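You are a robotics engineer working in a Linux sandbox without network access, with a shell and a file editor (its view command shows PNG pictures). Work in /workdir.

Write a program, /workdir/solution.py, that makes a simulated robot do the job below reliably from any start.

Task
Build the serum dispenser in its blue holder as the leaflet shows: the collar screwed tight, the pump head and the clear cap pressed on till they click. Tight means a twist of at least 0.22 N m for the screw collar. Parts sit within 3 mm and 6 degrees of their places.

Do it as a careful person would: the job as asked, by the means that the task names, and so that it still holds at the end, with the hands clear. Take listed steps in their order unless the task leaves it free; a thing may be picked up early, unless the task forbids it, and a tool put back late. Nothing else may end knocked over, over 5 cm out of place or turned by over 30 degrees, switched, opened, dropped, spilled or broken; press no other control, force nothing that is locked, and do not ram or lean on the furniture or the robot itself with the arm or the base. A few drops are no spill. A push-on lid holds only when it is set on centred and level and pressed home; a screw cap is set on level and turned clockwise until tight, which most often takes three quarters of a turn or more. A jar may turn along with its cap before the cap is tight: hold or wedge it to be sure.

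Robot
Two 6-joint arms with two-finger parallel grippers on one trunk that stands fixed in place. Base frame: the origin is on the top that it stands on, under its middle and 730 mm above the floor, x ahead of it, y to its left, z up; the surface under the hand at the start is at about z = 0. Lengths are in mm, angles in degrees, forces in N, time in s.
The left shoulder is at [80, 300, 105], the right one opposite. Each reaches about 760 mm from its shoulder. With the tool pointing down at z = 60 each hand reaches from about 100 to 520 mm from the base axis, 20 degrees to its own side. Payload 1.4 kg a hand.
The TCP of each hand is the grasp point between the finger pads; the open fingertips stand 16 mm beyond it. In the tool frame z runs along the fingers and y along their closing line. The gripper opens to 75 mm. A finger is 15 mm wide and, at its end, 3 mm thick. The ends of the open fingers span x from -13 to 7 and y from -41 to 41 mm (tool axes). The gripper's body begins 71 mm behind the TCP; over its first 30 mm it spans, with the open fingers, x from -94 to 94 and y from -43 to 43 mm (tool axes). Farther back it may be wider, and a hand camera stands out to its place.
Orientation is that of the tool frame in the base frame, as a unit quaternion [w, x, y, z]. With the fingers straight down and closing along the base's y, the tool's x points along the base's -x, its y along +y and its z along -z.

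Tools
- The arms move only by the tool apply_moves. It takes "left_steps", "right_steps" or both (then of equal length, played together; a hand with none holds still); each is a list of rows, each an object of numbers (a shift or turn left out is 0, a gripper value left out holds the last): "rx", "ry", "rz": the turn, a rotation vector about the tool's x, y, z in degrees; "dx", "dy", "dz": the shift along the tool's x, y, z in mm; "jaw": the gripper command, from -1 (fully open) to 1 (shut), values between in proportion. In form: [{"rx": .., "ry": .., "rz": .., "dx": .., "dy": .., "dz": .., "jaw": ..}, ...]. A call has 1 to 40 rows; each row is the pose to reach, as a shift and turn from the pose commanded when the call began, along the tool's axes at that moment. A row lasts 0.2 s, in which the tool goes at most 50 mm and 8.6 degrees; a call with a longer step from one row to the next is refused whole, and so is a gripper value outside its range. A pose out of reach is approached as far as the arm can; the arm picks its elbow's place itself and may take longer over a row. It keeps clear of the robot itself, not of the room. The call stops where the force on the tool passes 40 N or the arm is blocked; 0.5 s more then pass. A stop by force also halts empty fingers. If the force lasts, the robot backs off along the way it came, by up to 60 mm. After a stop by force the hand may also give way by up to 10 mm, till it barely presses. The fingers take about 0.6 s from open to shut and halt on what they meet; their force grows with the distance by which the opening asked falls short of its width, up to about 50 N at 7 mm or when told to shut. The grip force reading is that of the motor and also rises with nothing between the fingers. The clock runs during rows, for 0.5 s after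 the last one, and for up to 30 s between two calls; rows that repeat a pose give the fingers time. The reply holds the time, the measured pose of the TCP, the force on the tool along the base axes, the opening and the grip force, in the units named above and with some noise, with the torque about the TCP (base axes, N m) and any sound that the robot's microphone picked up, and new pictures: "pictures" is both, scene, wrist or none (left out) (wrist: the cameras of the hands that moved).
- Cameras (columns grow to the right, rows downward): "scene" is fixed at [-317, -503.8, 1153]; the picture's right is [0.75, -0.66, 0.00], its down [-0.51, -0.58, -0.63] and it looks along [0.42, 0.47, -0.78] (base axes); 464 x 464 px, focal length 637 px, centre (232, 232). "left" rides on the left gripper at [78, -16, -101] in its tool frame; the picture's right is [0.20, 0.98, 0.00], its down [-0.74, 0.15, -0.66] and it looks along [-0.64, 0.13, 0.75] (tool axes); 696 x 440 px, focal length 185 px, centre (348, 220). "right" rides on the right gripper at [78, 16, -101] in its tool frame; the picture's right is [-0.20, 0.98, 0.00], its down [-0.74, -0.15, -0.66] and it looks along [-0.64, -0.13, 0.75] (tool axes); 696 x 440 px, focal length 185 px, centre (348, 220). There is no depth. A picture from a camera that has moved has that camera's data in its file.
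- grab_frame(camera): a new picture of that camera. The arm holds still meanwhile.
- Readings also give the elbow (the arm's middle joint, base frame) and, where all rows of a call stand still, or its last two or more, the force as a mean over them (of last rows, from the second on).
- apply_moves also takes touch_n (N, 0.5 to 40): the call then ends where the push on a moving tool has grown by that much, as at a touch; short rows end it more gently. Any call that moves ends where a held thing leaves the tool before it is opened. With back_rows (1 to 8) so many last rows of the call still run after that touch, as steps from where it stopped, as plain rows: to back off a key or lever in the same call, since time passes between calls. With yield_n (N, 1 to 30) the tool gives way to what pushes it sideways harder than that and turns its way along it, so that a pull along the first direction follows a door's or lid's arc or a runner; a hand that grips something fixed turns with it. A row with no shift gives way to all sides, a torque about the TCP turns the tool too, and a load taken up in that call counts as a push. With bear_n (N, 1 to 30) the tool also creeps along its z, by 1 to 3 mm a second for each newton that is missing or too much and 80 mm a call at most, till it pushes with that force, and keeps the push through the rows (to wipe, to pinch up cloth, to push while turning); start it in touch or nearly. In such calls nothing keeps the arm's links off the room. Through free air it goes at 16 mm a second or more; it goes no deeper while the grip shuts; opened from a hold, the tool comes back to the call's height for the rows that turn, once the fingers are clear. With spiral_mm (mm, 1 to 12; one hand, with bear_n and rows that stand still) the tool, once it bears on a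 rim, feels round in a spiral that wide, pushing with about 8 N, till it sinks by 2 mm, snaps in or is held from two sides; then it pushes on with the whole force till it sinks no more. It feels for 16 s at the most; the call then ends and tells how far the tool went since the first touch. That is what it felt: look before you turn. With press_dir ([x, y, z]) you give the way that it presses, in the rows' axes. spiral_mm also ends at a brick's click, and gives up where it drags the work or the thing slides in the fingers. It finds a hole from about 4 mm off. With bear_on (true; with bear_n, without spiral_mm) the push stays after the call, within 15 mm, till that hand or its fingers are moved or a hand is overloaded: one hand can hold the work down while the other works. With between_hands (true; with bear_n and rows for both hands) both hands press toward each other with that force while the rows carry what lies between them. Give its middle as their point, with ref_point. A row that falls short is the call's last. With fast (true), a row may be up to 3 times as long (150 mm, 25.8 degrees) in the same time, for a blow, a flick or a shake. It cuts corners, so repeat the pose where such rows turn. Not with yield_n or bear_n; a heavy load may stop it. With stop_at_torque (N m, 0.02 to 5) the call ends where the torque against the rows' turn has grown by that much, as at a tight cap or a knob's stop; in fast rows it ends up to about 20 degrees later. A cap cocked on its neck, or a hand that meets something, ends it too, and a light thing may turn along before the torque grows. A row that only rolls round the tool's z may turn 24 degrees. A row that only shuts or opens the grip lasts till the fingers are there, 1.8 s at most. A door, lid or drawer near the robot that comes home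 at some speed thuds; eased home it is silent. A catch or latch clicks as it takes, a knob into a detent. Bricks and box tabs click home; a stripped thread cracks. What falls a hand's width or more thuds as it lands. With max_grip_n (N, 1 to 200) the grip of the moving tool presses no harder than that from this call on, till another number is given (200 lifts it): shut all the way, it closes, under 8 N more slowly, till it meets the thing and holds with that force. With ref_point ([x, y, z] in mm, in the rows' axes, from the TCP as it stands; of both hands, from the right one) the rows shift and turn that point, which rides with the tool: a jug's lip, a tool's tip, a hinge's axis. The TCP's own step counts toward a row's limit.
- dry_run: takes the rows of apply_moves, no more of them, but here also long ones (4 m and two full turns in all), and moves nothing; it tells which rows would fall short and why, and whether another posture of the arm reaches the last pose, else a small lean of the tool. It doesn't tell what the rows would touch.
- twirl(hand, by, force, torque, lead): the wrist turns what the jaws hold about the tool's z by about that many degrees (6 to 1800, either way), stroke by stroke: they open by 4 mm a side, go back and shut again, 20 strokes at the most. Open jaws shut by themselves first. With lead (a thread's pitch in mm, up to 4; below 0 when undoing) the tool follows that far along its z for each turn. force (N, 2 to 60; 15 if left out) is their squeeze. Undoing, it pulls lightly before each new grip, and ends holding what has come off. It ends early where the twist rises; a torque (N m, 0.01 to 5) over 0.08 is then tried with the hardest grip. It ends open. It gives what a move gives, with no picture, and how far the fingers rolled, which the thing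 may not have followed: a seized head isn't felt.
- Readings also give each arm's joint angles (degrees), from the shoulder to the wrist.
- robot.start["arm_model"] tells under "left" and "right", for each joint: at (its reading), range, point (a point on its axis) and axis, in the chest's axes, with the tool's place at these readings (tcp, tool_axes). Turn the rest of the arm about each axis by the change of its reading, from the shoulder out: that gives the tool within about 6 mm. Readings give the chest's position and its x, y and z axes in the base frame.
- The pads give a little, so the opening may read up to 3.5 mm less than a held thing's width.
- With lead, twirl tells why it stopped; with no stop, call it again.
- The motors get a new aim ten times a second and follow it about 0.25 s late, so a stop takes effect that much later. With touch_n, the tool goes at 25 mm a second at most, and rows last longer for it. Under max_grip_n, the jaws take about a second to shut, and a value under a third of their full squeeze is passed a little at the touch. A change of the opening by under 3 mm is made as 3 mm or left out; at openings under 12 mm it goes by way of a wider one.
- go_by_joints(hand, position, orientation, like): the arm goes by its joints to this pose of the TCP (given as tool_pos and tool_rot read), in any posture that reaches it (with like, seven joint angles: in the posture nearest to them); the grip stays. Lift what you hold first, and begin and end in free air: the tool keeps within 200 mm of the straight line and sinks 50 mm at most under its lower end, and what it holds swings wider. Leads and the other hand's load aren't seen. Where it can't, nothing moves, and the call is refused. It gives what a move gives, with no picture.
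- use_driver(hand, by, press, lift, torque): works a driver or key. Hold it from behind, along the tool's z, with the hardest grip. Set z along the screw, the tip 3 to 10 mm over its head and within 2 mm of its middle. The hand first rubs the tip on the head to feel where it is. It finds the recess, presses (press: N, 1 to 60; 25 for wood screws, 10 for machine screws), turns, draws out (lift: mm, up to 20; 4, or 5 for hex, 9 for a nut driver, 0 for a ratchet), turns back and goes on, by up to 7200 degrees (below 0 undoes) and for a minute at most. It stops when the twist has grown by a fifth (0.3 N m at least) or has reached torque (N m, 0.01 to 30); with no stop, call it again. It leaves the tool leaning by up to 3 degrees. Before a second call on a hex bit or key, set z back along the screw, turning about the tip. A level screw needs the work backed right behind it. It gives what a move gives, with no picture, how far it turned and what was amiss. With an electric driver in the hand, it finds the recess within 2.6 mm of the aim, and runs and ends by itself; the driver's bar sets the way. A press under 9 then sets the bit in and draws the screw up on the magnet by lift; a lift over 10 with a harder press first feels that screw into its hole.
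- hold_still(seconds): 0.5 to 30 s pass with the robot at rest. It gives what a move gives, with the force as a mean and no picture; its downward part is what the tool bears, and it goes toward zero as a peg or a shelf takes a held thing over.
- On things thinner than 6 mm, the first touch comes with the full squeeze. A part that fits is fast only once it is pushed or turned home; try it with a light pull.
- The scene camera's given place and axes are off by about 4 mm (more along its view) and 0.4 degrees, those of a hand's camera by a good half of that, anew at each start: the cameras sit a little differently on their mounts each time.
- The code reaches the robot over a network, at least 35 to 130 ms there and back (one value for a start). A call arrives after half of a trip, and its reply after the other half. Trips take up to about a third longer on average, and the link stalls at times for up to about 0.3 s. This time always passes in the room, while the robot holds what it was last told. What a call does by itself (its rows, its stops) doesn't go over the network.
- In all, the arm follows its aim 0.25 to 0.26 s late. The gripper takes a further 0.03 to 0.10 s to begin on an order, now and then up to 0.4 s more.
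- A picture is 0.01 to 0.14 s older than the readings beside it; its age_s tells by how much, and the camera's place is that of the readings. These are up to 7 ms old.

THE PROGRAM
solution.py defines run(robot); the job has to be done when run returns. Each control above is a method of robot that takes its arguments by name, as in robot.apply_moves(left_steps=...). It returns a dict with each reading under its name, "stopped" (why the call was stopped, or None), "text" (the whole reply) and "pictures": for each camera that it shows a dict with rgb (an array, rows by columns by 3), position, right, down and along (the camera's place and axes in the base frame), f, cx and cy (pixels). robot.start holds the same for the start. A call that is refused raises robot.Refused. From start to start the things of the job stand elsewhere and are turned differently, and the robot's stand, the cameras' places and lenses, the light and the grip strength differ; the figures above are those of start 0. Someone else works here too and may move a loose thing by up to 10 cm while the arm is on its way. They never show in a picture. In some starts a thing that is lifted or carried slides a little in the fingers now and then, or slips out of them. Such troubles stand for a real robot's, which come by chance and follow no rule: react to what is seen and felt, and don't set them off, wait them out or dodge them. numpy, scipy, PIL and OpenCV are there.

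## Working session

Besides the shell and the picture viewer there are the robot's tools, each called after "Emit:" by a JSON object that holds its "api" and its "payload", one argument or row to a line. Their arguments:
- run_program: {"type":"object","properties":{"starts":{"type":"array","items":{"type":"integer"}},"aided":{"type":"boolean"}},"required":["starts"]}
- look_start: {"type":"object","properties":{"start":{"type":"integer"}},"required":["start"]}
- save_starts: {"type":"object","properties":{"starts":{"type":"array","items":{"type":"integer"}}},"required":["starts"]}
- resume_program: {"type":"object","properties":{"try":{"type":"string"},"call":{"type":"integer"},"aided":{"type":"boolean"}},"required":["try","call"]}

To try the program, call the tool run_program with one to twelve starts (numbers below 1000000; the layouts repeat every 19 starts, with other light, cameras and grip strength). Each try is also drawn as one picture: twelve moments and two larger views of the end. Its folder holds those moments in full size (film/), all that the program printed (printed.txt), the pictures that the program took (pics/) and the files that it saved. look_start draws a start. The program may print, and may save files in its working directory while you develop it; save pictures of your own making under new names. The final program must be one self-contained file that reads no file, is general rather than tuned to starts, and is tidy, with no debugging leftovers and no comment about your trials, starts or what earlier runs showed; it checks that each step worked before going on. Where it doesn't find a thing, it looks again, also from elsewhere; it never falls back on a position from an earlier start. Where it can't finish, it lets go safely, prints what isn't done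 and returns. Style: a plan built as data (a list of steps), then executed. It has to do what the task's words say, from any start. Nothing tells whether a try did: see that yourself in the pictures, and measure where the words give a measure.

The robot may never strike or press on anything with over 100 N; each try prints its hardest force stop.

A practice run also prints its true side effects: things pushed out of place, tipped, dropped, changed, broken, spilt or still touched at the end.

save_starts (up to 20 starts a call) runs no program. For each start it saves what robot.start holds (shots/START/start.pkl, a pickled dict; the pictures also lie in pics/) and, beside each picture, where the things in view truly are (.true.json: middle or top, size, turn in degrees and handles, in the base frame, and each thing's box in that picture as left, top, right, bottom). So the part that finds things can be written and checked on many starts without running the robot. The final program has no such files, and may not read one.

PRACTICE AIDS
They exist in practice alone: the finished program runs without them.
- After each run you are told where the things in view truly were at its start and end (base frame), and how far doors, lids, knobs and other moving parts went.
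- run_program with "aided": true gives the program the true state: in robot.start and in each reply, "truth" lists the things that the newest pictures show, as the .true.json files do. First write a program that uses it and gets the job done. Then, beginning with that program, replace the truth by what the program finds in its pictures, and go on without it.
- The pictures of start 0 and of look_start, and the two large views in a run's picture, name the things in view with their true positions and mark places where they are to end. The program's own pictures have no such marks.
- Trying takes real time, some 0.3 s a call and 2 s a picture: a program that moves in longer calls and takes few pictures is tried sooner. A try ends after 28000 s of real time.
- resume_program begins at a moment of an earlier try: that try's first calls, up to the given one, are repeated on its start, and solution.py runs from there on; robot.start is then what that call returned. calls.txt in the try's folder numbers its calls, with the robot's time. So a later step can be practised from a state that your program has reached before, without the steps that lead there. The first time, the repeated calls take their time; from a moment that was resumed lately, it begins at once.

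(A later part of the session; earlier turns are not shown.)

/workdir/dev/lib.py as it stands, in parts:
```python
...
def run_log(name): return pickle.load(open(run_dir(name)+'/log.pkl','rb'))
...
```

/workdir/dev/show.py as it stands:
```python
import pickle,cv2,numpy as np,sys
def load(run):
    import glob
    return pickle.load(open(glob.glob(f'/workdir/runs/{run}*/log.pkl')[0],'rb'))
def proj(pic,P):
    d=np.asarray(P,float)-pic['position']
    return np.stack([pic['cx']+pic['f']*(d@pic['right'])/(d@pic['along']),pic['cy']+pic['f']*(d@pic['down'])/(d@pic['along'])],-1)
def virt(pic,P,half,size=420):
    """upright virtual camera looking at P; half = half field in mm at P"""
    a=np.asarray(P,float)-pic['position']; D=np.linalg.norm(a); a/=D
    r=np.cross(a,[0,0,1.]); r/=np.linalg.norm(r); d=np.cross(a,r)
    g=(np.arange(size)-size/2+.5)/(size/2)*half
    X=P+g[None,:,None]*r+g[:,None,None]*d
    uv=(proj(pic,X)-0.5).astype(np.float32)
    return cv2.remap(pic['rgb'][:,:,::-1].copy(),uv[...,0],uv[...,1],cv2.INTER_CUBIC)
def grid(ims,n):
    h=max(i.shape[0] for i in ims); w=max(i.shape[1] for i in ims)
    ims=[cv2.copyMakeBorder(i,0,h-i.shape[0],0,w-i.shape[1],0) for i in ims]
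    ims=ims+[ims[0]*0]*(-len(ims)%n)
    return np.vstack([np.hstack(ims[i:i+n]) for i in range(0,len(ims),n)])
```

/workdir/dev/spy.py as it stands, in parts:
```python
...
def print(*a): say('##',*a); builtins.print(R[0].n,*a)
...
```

```bash
cd /workdir && cat src/h_skills.py src/z_main.py; cat dev/spy.py dev/w.py dev/w2.py
```

```text
# ------------------------------------------------------------------ the work

ATTEMPTS = 3
ENOUGH_POINTS = 30          # of a held part's outline, for its fit to be trusted
LOOK_HEIGHT = 62.0          # of the fingertips at the first look at a part
THREAD_PITCH = 3.0
TIGHT_SEAT = 82.0           # the collar's height when it is screwed down
TWIST_PER_DEGREE = 0.155    # N m for each degree that the hand trails its aim about the upright
TIGHT_TWIST = 0.5           # beyond the twist of the free run


def glance(view, thing, others, span):
    """A thing that stands near its known place, as the picture shows it; None if it is not there."""
    shape = thing.shape
    others = [other for other in others if other is not thing]
    guess = search([view], thing, span, 1.5, others, np.arange(-9, 10, 3) if shape.symmetry else (0,))[1]
    seen = fit([view], [guess], guess.pose, [0, 0, 3 if shape.symmetry else 0, 2, 2, 0], others)
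    found = guess.moved(seen.motion)
    tone = tone_scores([view], shape, found.at[None])[0]
    return found if seen.count > 12 and seen.match > 0.28 and tone > 0.03 else None


class Builder:
    """The skills that build the dispenser."""

    def __init__(self, robot):
        self.bench = Bench(robot)
        self.arm = self.bench.arms[0]
        self.axis = None        # the foot of the stack's axis, as the working arm last saw it
        self.yaw = None         # of the hand over the stack
        self.taken = None       # the held part as it stood, and the hand's yaw there

    # ---- seeing

    def in_hand(self, view):
        return [Thing(self.arm.held, view.tool @ self.arm.grip)] if self.arm.held else []

    def see_gripped(self, thing, height):
        """Measures the grip on a part that still stands on the table, drawn to the middle between the fingers."""
        arm, view = self.arm, self.bench.look(self.arm)

        def aside(pose):
            return (inv(view.tool) @ pose @ shift(z=height))[1, 3]

        thing.pose = shift(*view.tool[:2, 1] * (arm.middle - aside(thing.pose))) @ thing.pose
        seen = fit([view], [thing], thing.pose, [0, 0, 4 if thing.shape.symmetry else 0, 2, 2, 0], self.bench.things)
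        if seen.count >= ENOUGH_POINTS:
            thing.pose = seen.motion @ thing.pose
            arm.middle = aside(thing.pose)
        arm.held, arm.grip = thing.shape, inv(view.tool) @ thing.pose

    def see_held(self, view):
        """Measures how the held part sits in the fingers."""
        arm, [thing] = self.arm, self.in_hand(view)
        if arm.width < PARTS[arm.held].width - 3:
            arm.held = None
            raise Failed(f"the {thing.shape.name} has left the fingers")
        seen = fit([view], [thing], view.tool @ shift(2, 0, 8), [0.3, 2, 1, 0.5, 0.3, 2], self.bench.things)
        if seen.count >= ENOUGH_POINTS:
            arm.grip = inv(view.tool) @ seen.motion @ thing.pose

    def see_stack(self, view):
        """Measures where the holder is for this arm, and where the stack stands in it."""
        bench, held = self.bench, self.in_hand(view)
        drift = fit([view], [bench.holder], bench.holder.pose, [0.15, 0.15, 0.3, 1, 1, 0.7], bench.stack + held).motion
        stack = [thing.moved(drift) for thing in bench.stack]
        if stack:
            seen = fit([view], stack, stack[0].pose, [0, 0, 2, 1, 1, 0], [bench.holder.moved(drift)] + held)
            for thing in bench.stack:
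                thing.pose = inv(drift) @ seen.motion @ drift @ thing.pose
        base = (bench.stack or [bench.holder])[0]
        self.axis = drift @ upright(base.at * [1, 1, 0], bearing(base.pose[:3, 0]))
        return drift

    def measure(self, shape, heights):
        """The height, near one of those given, at which a part sits on the stack; None if it is not seen there."""
        view = self.bench.look(self.arm)
        drift = self.see_stack(view)
        others = [thing.moved(drift) for thing in self.bench.things]
        first = not self.bench.stack
        spread = [0, 0, 3, 1.5, 1.5, 1] if first else [0.3, 0.3, 0, 0.25, 0.25, 2]
        guesses = [Thing(shape, self.axis @ shift(z=height)) for height in heights]
        seen, guess = max(((fit([view], [guess], guess.pose, spread, others), guess) for guess in guesses),
                          key=lambda pair: pair[0].match)
        return (inv(self.axis) @ seen.motion @ guess.pose)[2, 3] if seen.match > 0.35 else None

    def hunt(self, shape, last=None):
        """Looks for a loose part: round its last place first, then all over the table."""
        bench = self.bench
        tours = [(arm, bench.holder.at, 420) for arm in bench.workers]
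        if last is not None:
            tours.insert(0, (self.arm, last, 150))
        for arm, middle, radius in tours:
            self.use(arm)
            views, reach = [], middle - arm.foot
            for pose in viewpoints(arm, arm.foot + unit(reach) * np.clip(np.linalg.norm(reach), 280, 380)):
                if clearance(bench, pose, hand_balls(arm, arm.opening)) < SAFE_GAP:
                    continue
                travel(bench, arm, pose)
                views.append(bench.look(arm))
                found = find(views, shape, bench.free_spots(middle, radius), bench.things) if len(views) > 2 else []
                if found and found[0][0] > FOUND_SCORE:
                    bench.loose[shape] = found[0][1]
                    return
        raise Failed(f"the {shape.name} was not found")

    # ---- moving

    def use(self, arm):
        """Parks the arm that worked last if it is the other one's turn."""
        if arm is not self.arm:
            self.park()
            self.arm = arm

    def park(self):
        poses = (ring_pose(self.arm, swing * self.arm.outward) for swing in (25, -25, -50))
        goal = next(pose for pose in poses if np.linalg.norm((pose[:3, 3] - self.bench.holder.at)[:2]) > 150)
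        travel(self.bench, self.arm, goal)

    def let_go(self, opening, rise):
        """Takes the push off, opens the fingers and draws the hand straight up."""
        arm = self.arm
        arm.relax()
        arm.held = None
        arm.set_jaw(opening)
        arm.move(shift(z=rise) @ arm.pose, 10)

    def carrying(self, foot, yaw):
        """The pose of the hand, at about that yaw, that stands the held part on that foot."""
        arm = self.arm
        spin = yaw + 90 - bearing((foot @ inv(arm.grip))[:3, 1])
        if arm.held.symmetry:
            spin -= wrap(spin, arm.held.symmetry)
        return foot @ upright(np.zeros(3), spin) @ inv(arm.grip)

    def over_stack(self, height):
        return self.carrying(self.axis @ shift(z=height), self.yaw)

    @property
    def foot_height(self):
        return (inv(self.axis) @ self.arm.pose @ self.arm.grip)[2, 3]

    @property
    def stack_top(self):
        return max(thing.at[2] + thing.shape.height for thing in [self.bench.holder, *self.bench.stack])

    def on_stack(self, shape, height):
        base = (self.bench.stack or [self.bench.holder])[0]
        return Thing(shape, shift(z=height - base.at[2]) @ base.pose)

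    # ---- taking and putting

    def pick(self, part):
        """Grips a loose part, following it by eye till the fingers are round it."""
        bench, shape = self.bench, part.shape
        if shape not in bench.loose:
            self.hunt(shape)
        thing = bench.loose[shape]
        heights = [max(LOOK_HEIGHT, part.above + 20), part.above - 4, part.tips]
        at_stack = (self.on_stack(shape, 0), part.tips + np.array([part.let_go_at, max(self.stack_top, part.meets_at) + 8]),
                    [thing, bench.holder, *bench.stack])
        arm, pitch, yaw, self.yaw = plan_hand(bench, [(thing, heights, [thing]), at_stack], part.opening)
        self.use(arm)
        arm.opening = part.opening
        yaw -= bearing(thing.pose[:3, 0])

        def grasp(height):
            return hand_at(thing.at + height * UP, yaw + bearing(thing.pose[:3, 0]), pitch)

        travel(bench, arm, grasp(heights[0]))
        for height, span in zip(heights, (12, 6, 3)):
            if height == part.tips:
                arm.move(grasp(height + 5), 8)
            else:
                arm.move(grasp(height), 12)
            seen = glance(bench.look(arm), thing, bench.things, span)
            if seen is None:
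                arm.move(shift(z=heights[0] - height) @ arm.pose, 12)
                self.hunt(shape, bench.loose.pop(shape).at)
                raise Failed(f"the {shape.name} was not where it had been")
            thing.pose = seen.pose
        arm.settle(grasp(part.tips + 3))
        arm.nudge(grasp(part.tips)[:3, 3] - arm.pose[:3, 3])
        arm.set_jaw(0, part.squeeze, 7)
        if abs(arm.width - part.width) > 3:
            self.let_go(part.opening, heights[0] - part.tips)
            raise Failed(f"the {shape.name} was not gripped")
        del bench.loose[shape]
        self.see_gripped(thing, part.tips)
        self.taken = (thing, yaw + bearing(thing.pose[:3, 0]))

    def line_up(self, height, within):
        """Brings the held part over the stack's axis by eye."""
        arm = self.arm
        for gain in (1, 1, 0.8, 0.7, 0.6, 0.5):
            view = self.bench.look(arm)
            self.see_held(view)
            self.see_stack(view)
            goal = self.over_stack(height)
            if np.linalg.norm(turn_of(goal[:3, :3] @ arm.pose[:3, :3].T)) > 1.5:
                arm.move(goal, 8)
                arm.nudge(np.zeros(3))
                continue
            miss = self.axis[:3, 3] + height * self.axis[:3, 2] - (view.tool @ arm.grip)[:3, 3]
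            if np.linalg.norm(miss * [1, 1, 0.25]) < within:
                break
            arm.nudge(gain * miss)

    def put(self, part, feel):
        """Carries the held part to the stack and pushes it in."""
        bench, arm = self.bench, self.arm
        self.axis = self.on_stack(part.shape, 0).pose
        clear = max(self.stack_top, part.meets_at) + 6
        travel(bench, arm, self.over_stack(clear + 6))
        for height in dict.fromkeys((clear, part.meets_at + 6)):
            arm.move(self.over_stack(height), 8)
            arm.nudge(np.zeros(3))
            self.line_up(height, 0.4 if height == part.meets_at + 6 else 1.5)
        clicks, depth = arm.clicks, part.let_go_at - (3 if part.let_go_at == part.seat else 0)
        if not feel:
            arm.feed(self.foot_height - depth, part.push)
        if arm.clicks == clicks and self.foot_height > part.let_go_at + 3 and (feel or not part.pressed):
            arm.relax()
            arm.feel_round(min(part.push, 10), 3)
            if arm.clicks == clicks:
                arm.feed(self.foot_height - depth, part.push)
        if arm.clicks == clicks and self.foot_height > (part.meets_at + part.let_go_at) / 2 + 3:
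            arm.relax()
            arm.move(self.over_stack(clear), 8)
            raise Failed(f"the {part.shape.name} did not go in")
        felt = self.foot_height
        self.let_go(part.opening, part.above - part.tips + 3)
        return felt

    def press(self, part, height):
        """Presses a part on the stack home with the fingertips."""
        bench, (spot, opening) = self.bench, part.pressed
        thing = self.on_stack(part.shape, 0)
        start = height + part.above
        arm, pitch, yaw = plan_hand(bench, [(thing, [start, part.seat + spot], [bench.holder, *bench.stack])],
                                    opening, [self.arm])
        arm.move(shift(z=max(start - (arm.pose @ shift(*FINGERTIP))[2, 3], 0)) @ arm.pose, 10)
        arm.opening = opening
        goal = hand_at(self.axis[:3, 3] + (start - 6) * UP, yaw, pitch)
        arm.move(goal, 10)
        arm.settle(goal)
        arm.feed(start - 6 - part.seat - spot + 3, 30)
        arm.relax()
        arm.move(shift(z=4) @ goal, 10)
        arm.set_jaw(part.opening)

    def fit_part(self, shape):
        """Fetches a part, puts it in its place on the stack and checks that it sits there."""
        part, height, refusals = PARTS[shape], None, 0
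        for _ in range(ATTEMPTS):
            try:
                if not self.arm.held:
                    self.pick(part)
                clicks = self.arm.clicks
                refusals += 1
                felt = self.put(part, refusals > 1)
                break
            except Failed as trouble:
                print(f"{trouble}; trying again")
        else:
            raise Failed(f"the {shape.name} could not be put in")
        for presses_left in (2, 1, 0):
            height = self.measure(shape, np.arange(part.seat, max(felt, part.seat) + (7 if part.pressed else 1), 3))
            clicked = self.arm.clicks > clicks
            if height is not None and abs(height - part.seat) < part.slack and (clicked or not part.clicks or presses_left < 2):
                self.bench.stack.append(self.on_stack(shape, part.seat))
                return
            if not (part.pressed and presses_left):
                break
            self.press(part, felt if height is None else height)
        raise Failed(f"the {shape.name} does not sit in its place")

    # ---- screwing

    def twist_on(self, hold, angle, rows):
        """Turns the gripped collar clockwise to that angle from the pose hold; gives the twist that it takes."""
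        arm, middle = self.arm, self.axis[:3, 3]
        goal = upright(middle, -angle) @ shift(*-middle) @ hold
        arm.lean(shift(z=arm.pose[2, 3] - goal[2, 3]) @ goal, 4, rows)
        return TWIST_PER_DEGREE * turn_of(arm.pose[:3, :3] @ goal[:3, :3].T)[2]

    def screw_tight(self, shape):
        """Screws the collar down stroke by stroke, then tightens it in small steps to a measured twist."""
        bench, part = self.bench, PARTS[shape]
        height = bench.stack.pop().at[2]
        arm, pitch, yaw, span = plan_strokes(bench, self.axis[:3, 3] + (height + part.tips) * UP, part.opening)
        bench.stack.append(self.on_stack(shape, height))
        self.use(arm)
        arm.opening = part.opening
        travel(bench, arm, hand_at(self.axis[:3, 3] + (height + part.above + 14) * UP, yaw, pitch), bench.stack)
        bench.stack.pop()
        free_run, twist, turned, down = [0.14], 0.0, 0.0, False
        while twist < np.median(free_run) + TIGHT_TWIST:
            if turned > 1500:
                raise Failed(f"the {shape.name} does not get tight")
            goal = hand_at(self.axis[:3, 3] + (height + part.tips) * UP, yaw, pitch)
            arm.move(goal, 10)
            arm.settle(goal, 1.2)
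            arm.set_jaw(0, 50 if down else part.squeeze, 7)
            hold, angle = arm.pose, 0.0
            while angle < span and twist < np.median(free_run) + TIGHT_TWIST:
                angle = min(angle + (2 if down else 16), span)
                twist = self.twist_on(hold, angle, 1)
                if not down and twist > np.median(free_run) + 0.12:
                    down = True
                    arm.set_jaw(0, 50, 3)
                elif not down:
                    free_run.append(twist)
            turned += angle
            height = max(height - THREAD_PITCH * angle / 360, TIGHT_SEAT)
            if angle < span or twist >= np.median(free_run) + TIGHT_TWIST:
                self.twist_on(hold, angle - twist / TWIST_PER_DEGREE - 4, 2)
            arm.relax()
            arm.set_jaw(part.opening)
        arm.move(shift(z=part.above - part.tips + 14) @ arm.pose, 10)
        height = self.measure(shape, (TIGHT_SEAT, TIGHT_SEAT + 3, part.seat))
        bench.stack.append(self.on_stack(shape, TIGHT_SEAT))
        if height is None or height > TIGHT_SEAT + 2:
            raise Failed(f"the {shape.name} is not screwed down")

    def survey(self):
        self.bench.survey((CASE, CARTRIDGE, COLLAR, HEAD, CAP, INSERT, SPRING))


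# ------------------------------------------------------------------ the plan

PLAN = (
    ("find the holder and the parts", Builder.survey),
    ("stand the case in the holder", Builder.fit_part, CASE),
    ("push the cartridge into the case", Builder.fit_part, CARTRIDGE),
    ("press the pump insert into the cartridge", Builder.fit_part, INSERT),
    ("set the collar on the case's neck", Builder.fit_part, COLLAR),
    ("screw the collar tight", Builder.screw_tight, COLLAR),
    ("set the spring over the pump's stem", Builder.fit_part, SPRING),
    ("press the pump head on till it clicks", Builder.fit_part, HEAD),
    ("press the cap on till it clicks", Builder.fit_part, CAP),
    ("take the hands clear", Builder.park),
)


def run(robot):
    builder = Builder(robot)
    for number, (words, skill, *arguments) in enumerate(PLAN):
        try:
            skill(builder, *arguments)
        except (Failed, robot.Refused) as trouble:
            print(f"Stopped: {trouble}. Not done: {'; '.join(step[0] for step in PLAN[number:])}.")
            return
        print(f"Done: {words}.")

# ---- dev logging
import builtins,traceback
IM=[]; LINES=[]; R=[None]
def say(*a): LINES.append(f'{R[0].n:4d} '+' '.join(str(x) for x in a))
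def print(*a): say('##',*a); builtins.print(R[0].n,*a)
def r1(x): return np.round(np.asarray(x,float),1)
def spy(owner,name,after):
    f=getattr(owner,name) if owner else globals()[name]
    def g(*a,**k):
        pre=after(None,True,*a,**k)
        try: r=f(*a,**k)
        except Failed as e: say(name,'FAILED',e); raise
        after(r,pre,*a,**k); return r
    if owner: setattr(owner,name,g)
    else: globals()[name]=g
FITS=[]
_fit=fit
def fit(*a,**k):
    r=_fit(*a,**k); FITS.append(r); del FITS[:-12]; return r
def fs(f): return f'm{f.match:.2f}/{f.count}'
def _glance(r,pre,view,thing,others,span):
    if pre is True: return 0
    say('glance',thing.shape.name,None if r is None else r1((r.at-thing.at)[:2]),fs(FITS[-1]),'tone %.2f'%tone_scores([view],thing.shape,(r or thing).at[None])[0],'tip z %.1f'%(view.tool@shift(*FINGERTIP))[2,3],'w',view.width)
    if r is None or view.width<PARTS[thing.shape].width+5: IM.append(draw(view,[r or thing],half=50 if r else 110,size=220,text=f'{R[0].n} glance'))
spy(None,'glance',_glance)
def _gr(r,pre,b,thing,h):
    if pre is True: return thing.pose
    v=b.bench.views[-1]; say('gripped',r1((thing.pose-pre)[:2,3]),fs(FITS[-1]),'in tool',r1((b.arm.grip@shift(z=h))[:3,3]),'w',b.arm.width,b.arm.reply[b.arm.side+'_grasp_force'])
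    IM.append(draw(v,[thing],half=50,size=220,text=f'{R[0].n} gripped'))
spy(Builder,'see_gripped',_gr)
TRUTH={}; SEEN=['square outer case','serum cartridge','pump insert','return spring','screw collar','pump head','clear cap']
_grab=Bench.look
def look(b,arm):
    v=_grab(b,arm)
    for t in R[0].log[-1][2].get('truth') or []:
        now=np.r_[t['centre'],t['tilt']]; was=TRUTH.get(t['name']); TRUTH[t['name']]=now
        if was is not None and np.abs(now-was).max()>1.5:
            say('      TRUE',t['name'],now,'(was',was,')' if not arm.held else ') est %s'%r1(Thing(arm.held,v.tool@arm.grip).middle))
    return v
Bench.look=look
def _held(r,pre,b,view):
    if pre is True: return b.arm.grip.copy()
    c=shift(2,0,8); say('  held',r1(twist_of(inv(c)@b.arm.grip@inv(pre)@c)),fs(FITS[-1]),'w',b.arm.width)
spy(Builder,'see_held',_held)
def _stack(r,pre,b,view):
    if pre is True: return 0
    n=2 if b.bench.stack else 1; H=b.bench.holder.pose
    say('  stack drift',r1((r@H)[:3,3]-H[:3,3]),'case',r1(twist_of(inv(H)@b.bench.stack[0].pose)[2:5]) if n==2 else '',*[fs(f) for f in FITS[-n:]],'| foot',r1((inv(b.axis)@view.tool@b.arm.grip)[:3,3]) if b.arm.held else '','tilt %.1f'%tilt_of(view.tool@b.arm.grip) if b.arm.held else '')
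spy(Builder,'see_stack',_stack)
def _line(r,pre,b,h,w):
    if pre is True: return 0
    v=b.bench.views[-1]; t=b.in_hand(v)
    if w<1: IM.append(draw(v,t+[b.bench.holder]+b.bench.stack,c=t[0].at,half=55,size=220,text=f'{R[0].n} lined'))
spy(Builder,'line_up',_line)
def _meas(r,pre,b,shape,hs):
    if pre is True: return 0
    say('measure',shape.name,None if r is None else round(r,1),*[fs(f) for f in FITS[-len(hs):]])
    t=Thing(shape,b.axis@shift(z=hs[0] if r is None else r)); IM.append(draw(b.bench.views[-1],[t,b.bench.holder]+b.bench.stack,c=t.at+UP*shape.height*.7,half=55,size=220,text=f'{R[0].n} sits'))
spy(Builder,'measure',_meas)
TR=[]
_lean=Arm.lean
def lean(arm,goal,push=0.0,rows=1):
    r=_lean(arm,goal,push,rows); P=arm.pose@(arm.grip if arm.held else shift(*FINGERTIP))
    TR.append(f"{P[2,3]:.1f}@{push:.0f}/{arm.reply[arm.side+'_contact_force'][2]:.0f}"+(' '+arm.reply['heard'] if 'heard' in arm.reply else '')+(' STOP '+r if r else '')); return r
Arm.lean=lean
def _feed(r,pre,arm,*a,**k):
    if pre is True: TR.clear(); return arm.pose
    say('feed',r1(a),' '.join(TR),'| side',r1((arm.pose-pre)[:2,3]),'w',arm.width)
spy(Arm,'feed',_feed)
def _feel(r,pre,arm,*a):
    if pre is True: return arm.pose
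    say('spiral',r1((arm.pose-pre)[:3,3]),arm.reply['stopped'],arm.reply.get('heard',''))
spy(Arm,'feel_round',_feel)
def _settle(r,pre,arm,goal,*a):
    if pre is True: return (R[0].n,goal[:3,3]-arm.pose[:3,3])
    say('  settle',r1(pre[1]),'->',r1(goal[:3,3]-arm.pose[:3,3]),R[0].n-pre[0])
spy(Arm,'settle',_settle)
def _plan(r,pre,*a,**k):
    if pre is True: return 0
    say('plan',r[0].side,r1(r[1:]))
spy(None,'plan_hand',_plan); spy(None,'plan_strokes',_plan)
def _tw(r,pre,b,hold,angle,rows):
    if pre is True: return 0
    s=f"{angle:.0f}:{r:.2f}/{b.arm.reply[b.arm.side+'_ft_torque'][2]:.2f}"+(' '+b.arm.reply['heard'] if 'heard' in b.arm.reply else '')
    if LINES and 'twist' in LINES[-1]: LINES[-1]+=' '+s
    else: say('twist z %.1f w %.1f'%((b.arm.pose@shift(*FINGERTIP))[2,3],b.arm.width),s)
spy(Builder,'twist_on',_tw)
def _hunt(r,pre,b,shape,last=None):
    if pre is True: return 0
    say('hunt',shape.name,r1(b.bench.loose[shape].at),'was',None if last is None else r1(last))
spy(Builder,'hunt',_hunt)
_take=Arm.take
def take(arm,reply):
    if R[0] and reply.get('heard') and reply is not getattr(arm,'reply',None): say('HEARD',reply['heard'])
    return _take(arm,reply)
Arm.take=take
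def play_plan(robot,ck=None,n=0,first=0,last=99,extra=None):
    R[0]=robot=Log(robot,n)
    if ck:
        b=undump(ck,robot)
        for a in b.bench.arms: a.take(robot.start); a.middle=getattr(a,'middle',0.6)
    else: b=Builder(robot)
    t0=_time.time()
    try:
        for number,(words,skill,*args) in list(enumerate(PLAN))[first:last]:
            say('=====',number,words)
            getattr(b,skill.__name__)(*args)
            say('time',round(_time.time()-t0),'robot',b.arm.reply['t'])
            keep=b.bench.views,b.bench.sightings; b.bench.views=b.bench.views[-1:]; b.bench.sightings=[]; dump(b,f'ck{number+1}_{robot.n}.pkl'); b.bench.views,b.bench.sightings=keep
        if extra: extra(b)
        builtins.print('ALL DONE',robot.n,round(_time.time()-t0))
    except Failed as e: print('STOPPED',words,e)
    except Exception: say(traceback.format_exc()); builtins.print(traceback.format_exc()[-600:])
    finally:
        robot.save(); open('spy.txt','w').write('\n'.join(LINES)+'\n')
        if IM: sheet(IM,7,'spy.png')
def run(robot): play_plan(robot)
def strip(b):
    part=PARTS[COLLAR]; arm,pitch,yaw,span=plan_strokes(b.bench,b.axis[:3,3]+89*UP,part.opening)
    g=hand_at(b.axis[:3,3]+89*UP,yaw-40,pitch); arm.move(shift(z=40)@g); arm.move(g,10); arm.settle(g); arm.set_jaw(0,200,7); hold=arm.pose
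    say('grip',arm.reply['left_grasp_force'])
    for a in range(2,50,2): b.twist_on(hold,a,2)
    b.let_go(part.opening,40); b.bench.stack.pop(); b.measure(COLLAR,(82,))
def run(robot): play_plan(robot,glob.glob('/workdir/runs/027_start0/ck6_*')[0],325,0,0,strip)
```

```bash
cd /workdir && cat dev/hook.py dev/lib.py dev/tr.py dev/h1.py dev/mkheld.py; ls dev; ls runs | tail -30; df -h /workdir
```

```text
import pickle,glob,json,copy,time as _time
class Log:
    def __init__(s,robot,base=0):
        s._r=robot; s.start=robot.start; s.Refused=robot.Refused; s.log=[('start',{},robot.start)]; s.base=base
    def __getattr__(s,n):
        f=getattr(s._r,n)
        def g(**kw):
            r=f(**kw); s.log.append((n,kw,r)); return r
        return g
    @property
    def n(s): return s.base+len(s.log)-1
    def save(s): pickle.dump(s.log,open('log.pkl','wb'))
np.set_printoptions(precision=2,suppress=True,linewidth=170)
_CL=('Bench','Arm','View','Thing','Sighting','Part','Builder','Fit')
class _P(pickle.Pickler):
    def persistent_id(s,o):
        if type(o).__name__ in ('Log','Tape','Fake'): return ('robot',)
        if isinstance(o,Shape): return ('shape',o.name)
        if isinstance(o,type) and o.__name__ in _CL: return ('cls',o.__name__)
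        if isinstance(o,np.ndarray) and o.shape[:2] in((440,696),(464,464)) and id(o) not in s.keep: return ('none',)
class _U(pickle.Unpickler):
    def find_class(s,m,n):
        return globals()[n] if n in _CL else super().find_class(m,n)
    def persistent_load(s,p):
        if p[0]=='none': return None
        if p[0]=='cls': return globals()[p[1]]
        return s.robot if p[0]=='robot' else next(v for v in globals().values() if isinstance(v,Shape) and v.name==p[1])
def dump(b,name):
    with open(name,'wb') as f:
        p=_P(f); p.keep={id(v.rgb) for v in getattr(b,'bench',b).views[-2:]}; p.dump(b)
def undump(name,robot):
    u=_U(open(name,'rb')); u.robot=robot; b=u.load()
    for v in getattr(b,'bench',b).views: v.__dict__.pop('tones',None); v.__dict__.pop('hidden',None)
    return b
class Tape:
    """plays logged replies back"""
    def __init__(s,L): s.L=L; s.k=0; s.start=L[0][2]
    def __getattr__(s,n):
        def g(**kw):
            s.k+=1; assert s.L[s.k][0]==n,(s.k,n,s.L[s.k][0]); return s.L[s.k][2]
        return g
def draw(v,things,c=None,half=None,size=300,others=(),text=''):
    C=things[0].middle if c is None else np.asarray(c,float); half=half or max(things[0].shape.height*.7,things[0].shape.radius*1.2)+6
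    a=C-v.eye; D=np.linalg.norm(a); a=a/D; r=unit(np.cross(a,UP)); d=np.cross(a,r); g=(np.arange(size)-size/2+.5)/(size/2)*half
    im=sample(np.ascontiguousarray(v.rgb[:,:,::-1]),v.pixels(C+g[None,:,None]*r+g[:,None,None]*d),cv2.INTER_CUBIC).copy()
    for t,col in zip(things,[(0,255,0),(0,255,255),(255,255,0),(255,0,255)]*3):
        P=v.trace(t,list(things)+list(others))[0]-v.eye; uv=np.c_[P@r,P@d]/(P@a)[:,None]*D/half*size/2+size/2-.5
        for u in uv: cv2.circle(im,(int(u[0]*16),int(u[1]*16)),13,col,-1,cv2.LINE_AA,4)
    cv2.putText(im,text,(3,14),0,.45,(0,0,0),3); cv2.putText(im,text,(3,14),0,.45,(0,255,255),1)
    return im
def sheet(ims,n,name):
    ims=ims+[ims[0]*0]*(-len(ims)%n); cv2.imwrite(name,np.vstack([np.hstack(ims[i:i+n]) for i in range(0,len(ims),n)]))
"""loads src/*.py into this namespace + replay helpers"""
import sys,glob,pickle,json,time
sys.path.insert(0,'/workdir/dev')
for _f in sorted(glob.glob('/workdir/src/[a-z]_*.py')): exec(compile(open(_f).read(),_f,'exec'))
from show import grid as tile, virt
np.set_printoptions(precision=2,suppress=True,linewidth=190)
class Fake:
    def __init__(s,start): s.start=start
def survey_log(s): return pickle.load(open(f"/workdir/runs/{'009' if s<10 else '010'}_start{s}/log.pkl",'rb'))
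def run_log(name): return pickle.load(open(run_dir(name)+'/log.pkl','rb'))
def replay(L):
    rb=Fake(L[0][2]); arms={s:Arm(rb,s) for s in ('left','right')}; V=[]; T={}
    for k,(n,kw,r) in enumerate(L):
        if 'left_tool_pos' in r:
            for a in arms.values(): a.take(r)
        for c,p in (r.get('pictures') or {}).items():
            if c!='scene': v=View(arms[c],p); v.k=k; V.append(v)
        tr=r.get('truth') or []
        for t in tr: T[t['name']]=t
    return arms,V,T
NAMES={'square outer case':CASE,'serum cartridge':CARTRIDGE,'pump insert':INSERT,'return spring':SPRING,'screw collar':COLLAR,'pump head':HEAD,'clear cap':CAP}
exec(open('/workdir/dev/hook.py').read())
def views_of(run,ck=1):
    """the run's builder after step ck, and its views by call number"""
    b=undump(glob.glob(f'{run_dir(run)}/ck{ck}_*')[0],None); arms={a.side:a for a in b.bench.arms}; V={}; L=run_log(run)
    for k,(n,kw,r) in enumerate(L):
        if 'left_tool_pos' in r and k:
            for a in arms.values():
                if n!='apply_moves' or a.side+'_steps' in kw: a.take(r)
        if n=='grab_frame':
            v=View(arms[kw['camera']],r['pictures'][kw['camera']]); v.k=k; v.truth={NAMES[t['name']]:t for t in r.get('truth') or [] if t['name'] in NAMES}; V[k]=v
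    return b,V
def run_dir(name):
    import os
    return f'/workdir/runs/{name}' if os.path.isdir(f'/workdir/runs/{name}') else glob.glob(f'/workdir/runs/{name}*')[0]
def as_view(d):
    v=View.__new__(View); v.__dict__.update(d); return v
SH={s.name:s for s in PARTS}
from lib import *
L=run_log(sys.argv[1]); name=sys.argv[2]; a,b=int(sys.argv[3]),int(sys.argv[4])
for k,(n,kw,r) in list(enumerate(L))[a:b]:
    t=[t for t in r.get('truth') or [] if name in t['name']]
    if n=='grab_frame': print(k,kw['camera'],[(x['centre'],x['tilt'],x['yaw']) for x in t])
    elif len(sys.argv)>5 and 'left_tool_pos' in r: print(k,r['t'],r['left_tool_pos'],r['right_tool_pos'],r.get('heard',''),[(x['centre'],x['tilt']) for x in t])
from lib import *
H=pickle.load(open('held.pkl','rb'))
for c in H:
    sh=SH[c['shape']]; V=[as_view(d) for d in c['views']]; o=''
    if len(V)<2 or sh is SPRING: continue
    for v in V:
        P=v.tool@shift(2,0,8); t=Thing(sh,v.tool@c['grip']); f0=fit([v],[t],P,np.zeros(6),reaches=(1.5,)); best=None
        for dz in (0,3,6,9):
            m=shift(z=-dz); f=fit([v],[t.moved(m)],m@P,[0.3,2,1,1,0.3,2])
            if best is None or f.match>best[0]+0.02: best=(f.match,twist_of(inv(P)@f.motion@m@P))
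        o+=f' | {f0.match:.2f}>{best[0]:.2f} {best[1][[1,3,4,5]].round(1)}'
        big=best[0]-f0.match
    if big>0.1 or abs(best[1][5])>1.5: print(c['run'][4:],sh.name,o)
from lib import *
import re,os
out=[]
for d in sorted(sum((glob.glob(f'/workdir/runs/{r}_*') for r in sys.argv[1:]),[])):
    run=os.path.basename(d); S=open(d+'/spy.txt').read().split('\n')
    b,V=views_of(run); cur=None
    for i,l in enumerate(S):
        w=l.split()
        if len(w)>2 and w[1]=='glance': sh=next(s for s in PARTS if l.split('glance ')[1].startswith(s.name+' '))
        if len(w)>2 and w[1]=='gripped':
            v=V[int(w[0])]; p=np.array([float(x) for x in re.findall(r'\[(.*?)\]',l)[1].split()])
            at=carry(v.tool,p[None])[0]*[1,1,0]; t=Thing(sh,upright(at,bearing(v.tool[:3,1])))
            f=fit([v],[t],t.pose,[0,0,4 if sh.symmetry else 0,2,2,0])
            if f.count>=30: t=t.moved(f.motion)
            cur=dict(run=run,shape=sh.name,grip=inv(v.tool)@t.pose,views=[v]); out.append(cur)
        if len(w)>2 and w[1]=='held' and cur: cur['views'].append(V[int(w[0])])
    for v in V.values(): v.truth=None
for c in out: c['views']=[c['views'][i] for i in sorted({0,min(1,len(c['views'])-1),len(c['views'])-1})]
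for c in out:
    for v in c['views']: v.arm=None
pickle.dump([dict(c,views=[v.__dict__ for v in c['views']]) for c in out],open('held.pkl','wb')); print(len(out))
__pycache__
a.txt
b.txt
base.py
bench_0.pkl
bench_1.pkl
bench_10.pkl
bench_11.pkl
bench_12.pkl
bench_13.pkl
bench_14.pkl
bench_15.pkl
bench_16.pkl
bench_17.pkl
bench_18.pkl
bench_2.pkl
bench_3.pkl
bench_4.pkl
bench_5.pkl
bench_6.pkl
bench_7.pkl
bench_8.pkl
bench_9.pkl
cal_0.pkl
cal_1.pkl
cal_10.pkl
cal_11.pkl
cal_12.pkl
cal_13.pkl
cal_14.pkl
cal_15.pkl
cal_16.pkl
cal_17.pkl
cal_18.pkl
cal_2.pkl
cal_3.pkl
cal_4.pkl
cal_5.pkl
cal_6.pkl
cal_7.pkl
cal_8.pkl
cal_9.pkl
carve.py
ck_012_48.pkl
cloud_0.pkl
cloud_1.pkl
cloud_11.pkl
cloud_12.pkl
cloud_14.pkl
cloud_18.pkl
cloud_3.pkl
cloud_4.pkl
cloud_9.pkl
d1.py
d2.py
d3.py
ex.py
fitk.py
fitk2.py
g1.py
g2.py
g3.py
g4.py
gauge.py
geo.py
h1.py
held.pkl
hook.py
hs.py
k1.py
k2.py
k3.py
k4.py
k5.py
kin.py
lay.py
leaf.py
lib.py
m0.png
m1.png
mask_left.png
mask_right.png
mk.sh
mkheld.py
models.py
mont.py
obj1.pkl
obj2.pkl
obj3.pkl
occ.npy
q.py
reach.py
sfm.py
sfm2.py
show.py
sl.py
spy.py
src_bak1
survey_solution.py
sv.py
t1.py
t10.py
t11.py
t2.py
t3.py
t4.py
t5.py
t6.py
t7.py
t8.py
t9.py
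tr.py
v.png
v2.png
w.py
w2.py
017_start0
018_start0
019_start0
020_start0
021_start0
022_start0
023_start0
024_start0
025_start0
026_start0
027_start0
028_start0
029_start1
029_start11
029_start2
029_start4
029_start5
029_start7
030_start10
030_start12
030_start13
030_start14
030_start15
030_start16
030_start17
030_start18
030_start3
030_start6
030_start8
030_start9
Filesystem      Size  Used Avail Use% Mounted on
/dev/vda        252G  5.6G   76G   7% /
```

```bash
cd /workdir && for s in 6 14 15; do echo "=== $s"; head -45 runs/030_start$s/spy.txt | cut -c1-220; done
```

```text
=== 6
   0 ===== 0 find the holder and the parts
  50 time 286 robot 68.0
  50 ===== 1 stand the case in the holder
  50 plan right [10.  67.2 89.7]
  55 glance case [-0.2 -0.1] m0.89/170 tone 0.71 tip z 114.6 w 58.0
  57 glance case [0.2 0.4] m0.88/169 tone 0.76 tip z 87.0 w 58.0
  59 glance case [ 0.1 -0. ] m0.82/165 tone 0.71 tip z 53.1 w 58.0
  63   settle [-0.8  0.8 -1.2] -> [ 0.4 -0.4 -0.7] 4
  66 gripped [-0.2 -0.1] m0.82/107 in tool [ 1.  -0.2 17.9] w 39.8 29.5
  67 ## the right arm was stopped on its way: stopped in row 6 (right hand): the held thing left the tool; the commanded pose is now the measured one; trying again
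  75       TRUE square outer case [345.  34.  20.  90.] (was [348.  -3.  41.   0.] ) est [253.6  50.8  85.7]
  75 see_held FAILED the case has left the fingers
  75 line_up FAILED the case has left the fingers
  75 ## the case has left the fingers; trying again
 100 hunt case [330.   24.2   0. ] was None
 100 plan right [10.  30.8 89.7]
 103 glance case [-10.6  -7.8] m0.42/176 tone 0.31 tip z 114.0 w 57.6
 105 glance case [6.8 6. ] m0.42/167 tone 0.61 tip z 87.9 w 57.6
 107 glance case [ 1.4 -2.8] m0.34/169 tone 0.53 tip z 56.5 w 57.6
 110   settle [-0.3 -2.3 -4.6] -> [ 0.6 -0.4 -0.1] 3
 115 ## the case was not gripped; trying again
 115 ## STOPPED stand the case in the holder the case could not be put in
=== 14
   0 ===== 0 find the holder and the parts
  50 time 296 robot 69.3
  50 ===== 1 stand the case in the holder
  50 plan right [ 7.5 29.3 89.1]
  54 glance case [0.1 0.8] m0.62/170 tone 0.75 tip z 115.1 w 58.0
  56 glance case [0.7 0.3] m0.58/169 tone 0.77 tip z 92.6 w 58.0
  58 glance case [ 0.7 -0.4] m0.58/165 tone 0.71 tip z 56.9 w 58.0
  62   settle [ 0.1 -1.  -5. ] -> [-0.4  0.4 -0.2] 4
  65 gripped [ 0.3 -0.4] m0.55/109 in tool [ 2.   0.4 18.9] w 39.8 30.8
  68 HEARD thud
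  68 ## the right arm was stopped on its way: stopped in row 7 (right hand): the held thing left the tool; the commanded pose is now the measured one; trying again
  76       TRUE square outer case [323. -90.  41.   0.] (was [ 333. -105.   41.    0.] ) est [310.6  -2.7  84.7]
  76 see_held FAILED the case has left the fingers
  76 line_up FAILED the case has left the fingers
  76 ## the case has left the fingers; trying again
  84 hunt case [332.4 -93.3  -0. ] was None
  84 plan right [ 7.5 39.4 89.1]
  88 glance case [-0.3  0.8] m0.62/170 tone 0.74 tip z 116.9 w 57.7
  90 glance case [0.  0.3] m0.65/169 tone 0.76 tip z 91.6 w 57.7
  92 glance case [0.9 0.2] m0.60/164 tone 0.71 tip z 56.6 w 57.7
  95   settle [ 0.   1.2 -4.5] -> [-0.1 -0.1  0.6] 3
  98 gripped [ 0.2 -0.8] m0.55/107 in tool [ 2.3  0.2 18.3] w 39.8 25.4
 104       TRUE square outer case [302.  -2.  84.   0.] (was [322. -90.  41.   0.] ) est [312.3  -2.8  83.9]
 104   held [-0.1  0.8  0.6  0.3  0.1 -0.2] m0.46/108 w 39.8
 104   stack drift [-0.  -0.2  0.4] case  m0.81/156 | foot [ 2.2 -1.6 42.7] tilt 1.0
 106       TRUE square outer case [299.   0.  85.   0.] (was [302.  -2.  84.   0.] ) est [309.3  -1.8  84.4]
 106   held [-0.2 -0.1  0.2  0.3  0.  -0.4] m0.52/108 w 39.8
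 106   stack drift [-0.3 -0.1  0.4] case  m0.82/156 | foot [-0.6 -0.5 43.4] tilt 1.0
 109       TRUE square outer case [300.  -1.  83.   0.] (was [299.   0.  85.   0.] ) est [309.9  -2.9  83.1]
 109   held [-0.1 -0.2  0.2  0.2  0.1 -0.3] m0.54/108 w 39.8
 109   stack drift [-0.1 -0.2  0.2] case  m0.80/155 | foot [-0.1 -0.9 42.1] tilt 0.4
 111       TRUE square outer case [300.   0.  85.   0.] (was [300.  -1.  83.   0.] ) est [310.3  -2.7  86. ]
 111   held [-0.  -0.2  0.   0.2  0.  -0.3] m0.55/108 w 39.8
 111   stack drift [-0.1 -0.3  0.2] case  m0.81/157 | foot [ 0.4 -0.2 45. ] tilt 0.1
 113   held [-0.  -0.1  0.   0.1  0.  -0.2] m0.56/108 w 39.8
 113   stack drift [-0.3 -0.2  0.4] case  m0.83/158 | foot [ 0.8  0.1 45.5] tilt 0.3
 115       TRUE square outer case [300.  -1.  83.   0.] (was [301.   0.  86.   1.] ) est [309.4  -3.6  83.8]
 115   held [-0.   0.4 -0.3 -0.1  0.1  0.3] m0.54/108 w 39.8
 115   stack drift [-0.1  0.2  0.4] case  m0.83/154 | foot [-0.5 -1.8 42.1] tilt 0.5
 118 spiral [ -0.7   1.2 -33.8] None 
 120 feed [2.7 4. ] 10.0@0/7 10.1@2/11 | side [-0.3  0.2] w 39.8
 124       TRUE square outer case [300.   0.  51.   0.] (was [300.  -1.  83.   0.] )
 124   stack drift [-0.4  0.   0.2] case  m0.63/198 | foot  
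 124 measure case 10.0 m0.50/150
 124 time 471 robot 281.4
=== 15
   0 ===== 0 find the holder and the parts
  50 time 284 robot 69.1
  50 ===== 1 stand the case in the holder
  50 plan left [ 2.5 -5.3 -0.1]
  53 glance case [ 0.2 -0.7] m0.69/171 tone 0.69 tip z 115.0 w 58.0
  55 glance case [-0.1  0.3] m0.69/168 tone 0.67 tip z 91.4 w 58.0
  57 glance case [0.4 0.4] m0.75/164 tone 0.66 tip z 55.0 w 58.0
  60   settle [-0.1 -0.4 -3.9] -> [-0.4  0.3  0. ] 3
  63 gripped [-0.2 -0.4] m0.71/107 in tool [ 1.3 -0.5 16.6] w 39.6 29.5
  64 ## the left arm was stopped on its way: stopped in row 7 (left hand): the held thing left the tool; the commanded pose is now the measured one; trying again
  70       TRUE square outer case [359. 292.  20.  90.] (was [307. 227.  41.   0.] ) est [293.1 102.   84.6]
  70 see_held FAILED the case has left the fingers
  70 line_up FAILED the case has left the fingers
  70 ## the case has left the fingers; trying again
  90 hunt case [335.9 262.5   0. ] was None
  90 plan left [ 2.5 30.8 -0.1]
  94 glance case None m0.24/181 tone 0.20 tip z 115.1 w 57.4
 126 hunt case [336.2 263.6  -0. ] was [335.9 262.5   0. ]
 126 ## the case was not where it had been; trying again
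 126 ## STOPPED stand the case in the holder the case could not be put in
```

View /workdir/start0/pics/000_scene.png

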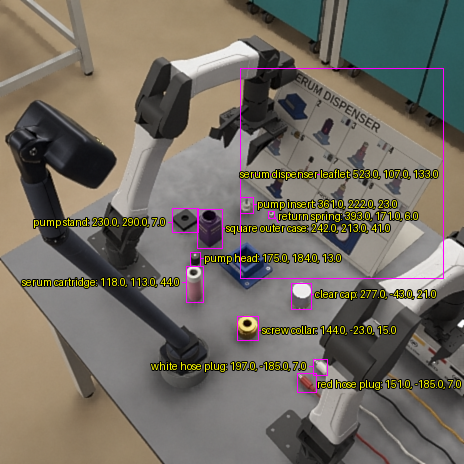

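```bash
cd /workdir/dev && cat > s1.py <<'EOF'
from lib import *
for run,a,b in (('030_start6',64,69),('030_start14',63,70),('030_start15',61,66)):
    L=run_log(run); print('==',run)
    for k in range(a,b):
        n,kw,r=L[k]
        if n=='grab_frame': print(k,n); continue
        s='left' if 'left_steps' in kw else 'right'
        print(k,n,len(kw[s+'_steps']),r['t'],r[s+'_tool_pos'],r[s+'_gripper_width'],r[s+'_grasp_force'],r.get('heard'),r['stopped'],{x:y for x,y in kw.items() if 'steps' not in x})
        print('     last row',{x:round(y,1) for x,y in kw[s+'_steps'][-1].items()})
print(L[64][2]['text'][:1500])
EOF
python3 s1.py; cat ../runs/030_start15/printed.txt | head -30; ls ../runs/030_start15 ../runs/030_start15/film
```

```text
== 030_start6
64 apply_moves 9 156.9 [349.9, 2.0, 69.8] 58.0 0.1 None None {}
     last row {'rx': 0.0, 'ry': 0.0, 'rz': -0.0, 'dx': 0.9, 'dy': -0.4, 'dz': 3.6, 'jaw': -0.5}
65 apply_moves 7 159.7 [348.9, 2.3, 69.5] 39.8 29.5 None None {'max_grip_n': 30}
     last row {'rx': 0.0, 'ry': 0.0, 'rz': 0.0, 'dx': 0.0, 'dy': 0.0, 'dz': -0.0, 'jaw': 1.0}
66 grab_frame
67 apply_moves 7 162.4 [350.6, -0.6, 151.8] 5.4 0.1 None stopped in row 6 (right hand): the held thing left the tool; the commanded pose is now the measured one {}
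     last row {'rx': 0.1, 'ry': 0.4, 'rz': 0.0, 'dx': -13.7, 'dy': -4.2, 'dz': -81.9, 'jaw': 1.0}
68 apply_moves 2 163.5 [350.3, -1.0, 151.3] 0.0 18.1 None None {}
     last row {'rx': -0.0, 'ry': -0.0, 'rz': -0.1, 'dx': -0.6, 'dy': 0.5, 'dz': -1.7, 'jaw': 1.0}
== 030_start14
63 apply_moves 9 155.2 [335.7, -106.2, 67.2] 58.0 0.0 None None {}
     last row {'rx': -0.0, 'ry': -0.0, 'rz': 0.0, 'dx': 0.6, 'dy': 0.6, 'dz': 3.1, 'jaw': -0.5}
64 apply_moves 7 157.9 [335.8, -106.4, 67.2] 39.8 30.8 None None {'max_grip_n': 30}
     last row {'rx': 0.0, 'ry': 0.0, 'rz': 0.0, 'dx': 0.0, 'dy': -0.0, 'dz': 0.0, 'jaw': 1.0}
65 grab_frame
66 apply_moves 7 160.2 [337.3, -106.8, 166.0] 39.8 30.7 None None {}
     last row {'rx': 0.0, 'ry': 0.2, 'rz': 0.0, 'dx': -12.1, 'dy': -2.9, 'dz': -99.1, 'jaw': 1.0}
67 apply_moves 2 161.1 [337.4, -107.1, 166.0] 39.8 31.0 None None {}
     last row {'rx': -0.0, 'ry': -0.0, 'rz': 0.0, 'dx': 1.3, 'dy': -0.1, 'dz': -0.1, 'jaw': 1.0}
68 apply_moves 15 163.4 [315.1, -78.0, 165.8] 7.6 0.1 thud stopped in row 7 (right hand): the held thing left the tool; the commanded pose is now the measured one {}
     last row {'rx': -7.5, 'ry': -0.6, 'rz': -60.6, 'dx': 20.7, 'dy': 88.9, 'dz': -5.9, 'jaw': 1.0}
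69 apply_moves 2 164.5 [315.3, -78.5, 166.2] 0.0 0.0 None None {}
     last row {'rx': 0.0, 'ry': 0.0, 'rz': 0.1, 'dx': -0.1, 'dy': -0.5, 'dz': -1.9, 'jaw': 1.0}
== 030_start15
61 apply_moves 9 152.7 [306.6, 225.6, 65.0] 58.0 0.0 None None {}
     last row {'rx': -0.0, 'ry': 0.0, 'rz': 0.0, 'dx': 0.5, 'dy': 0.3, 'dz': 3.0, 'jaw': -0.5}
62 apply_moves 7 155.3 [306.6, 225.2, 64.9] 39.6 29.5 None None {'max_grip_n': 30}
     last row {'rx': 0.0, 'ry': 0.0, 'rz': -0.0, 'dx': 0.0, 'dy': 0.0, 'dz': 0.0, 'jaw': 1.0}
63 grab_frame
64 apply_moves 7 157.3 [307.2, 226.4, 163.6] 27.6 0.1 None stopped in row 7 (left hand): the held thing left the tool; the commanded pose is now the measured one {}
     last row {'rx': -0.1, 'ry': 0.2, 'rz': -0.1, 'dx': -3.5, 'dy': -0.6, 'dz': -98.4, 'jaw': 1.0}
65 apply_moves 2 158.3 [306.6, 225.5, 163.5] 0.0 0.0 None None {}
     last row {'rx': 0.0, 'ry': 0.0, 'rz': 0.1, 'dx': 0.1, 'dy': -0.6, 'dz': -0.4, 'jaw': 1.0}
t: 157.3
left_tool_pos: [307.2, 226.4, 163.6]
left_tool_rot: [0.019, 0.025, 0.999, -0.004]
left_contact_force: [0.4, 0.4, 0.3]
left_ft_torque: [-0.02, -0.02, 0.01]
left_gripper_width: 27.6
left_grasp_force: 0.1
left_joint angles: [14.7, 4.8, 0.0, 90.5, 82.5, 90.1, 11.8]
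left_elbow: [100.8, 289.1, 368.0]
right_tool_pos: [249.0, -387.4, 182.4]
right_tool_rot: [0.091, 0.215, 0.972, -0.02]
right_contact_force: [0.6, 0.1, 0.3]
right_ft_torque: [-0.02, -0.04, 0.02]
right_gripper_width: 75.0
right_grasp_force: 0.0
right_joint angles: [-24.8, -12.5, 0.0, 101.6, 80.2, 90.0, 0.1]
right_elbow: [26.1, -284.1, 363.0]
left joints allow a turn about the tool's z of: [140.0, -110.0]
chest position: [-0.1, -0.0, 105.0]
chest axes: [[1.0, 0.0, 0.0], [0.0, 1.0, 0.0], [0.0, 0.0, 1.0]]
stopped in row 7 (left hand): the held thing left the tool; the commanded pose is now the measured one
64 the left arm was stopped on its way: stopped in row 7 (left hand): the held thing left the tool; the commanded pose is now the measured one; trying again
70 the case has left the fingers; trying again
126 the case was not where it had been; trying again
126 STOPPED stand the case in the holder the case could not be put in
../runs/030_start15:
calls.txt
ck1_50.pkl
film
film.png
log.pkl
pics
printed.txt
solution.py
spy.png
spy.txt

../runs/030_start15/film:
00_0s.png
01_19s.png
02_34s.png
03_61s.png
04_75s.png
05_104s.png
06_145s.png
07_176s.png
08_204s.png
09_244s.png
10_281s.png
11_319s.png
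```

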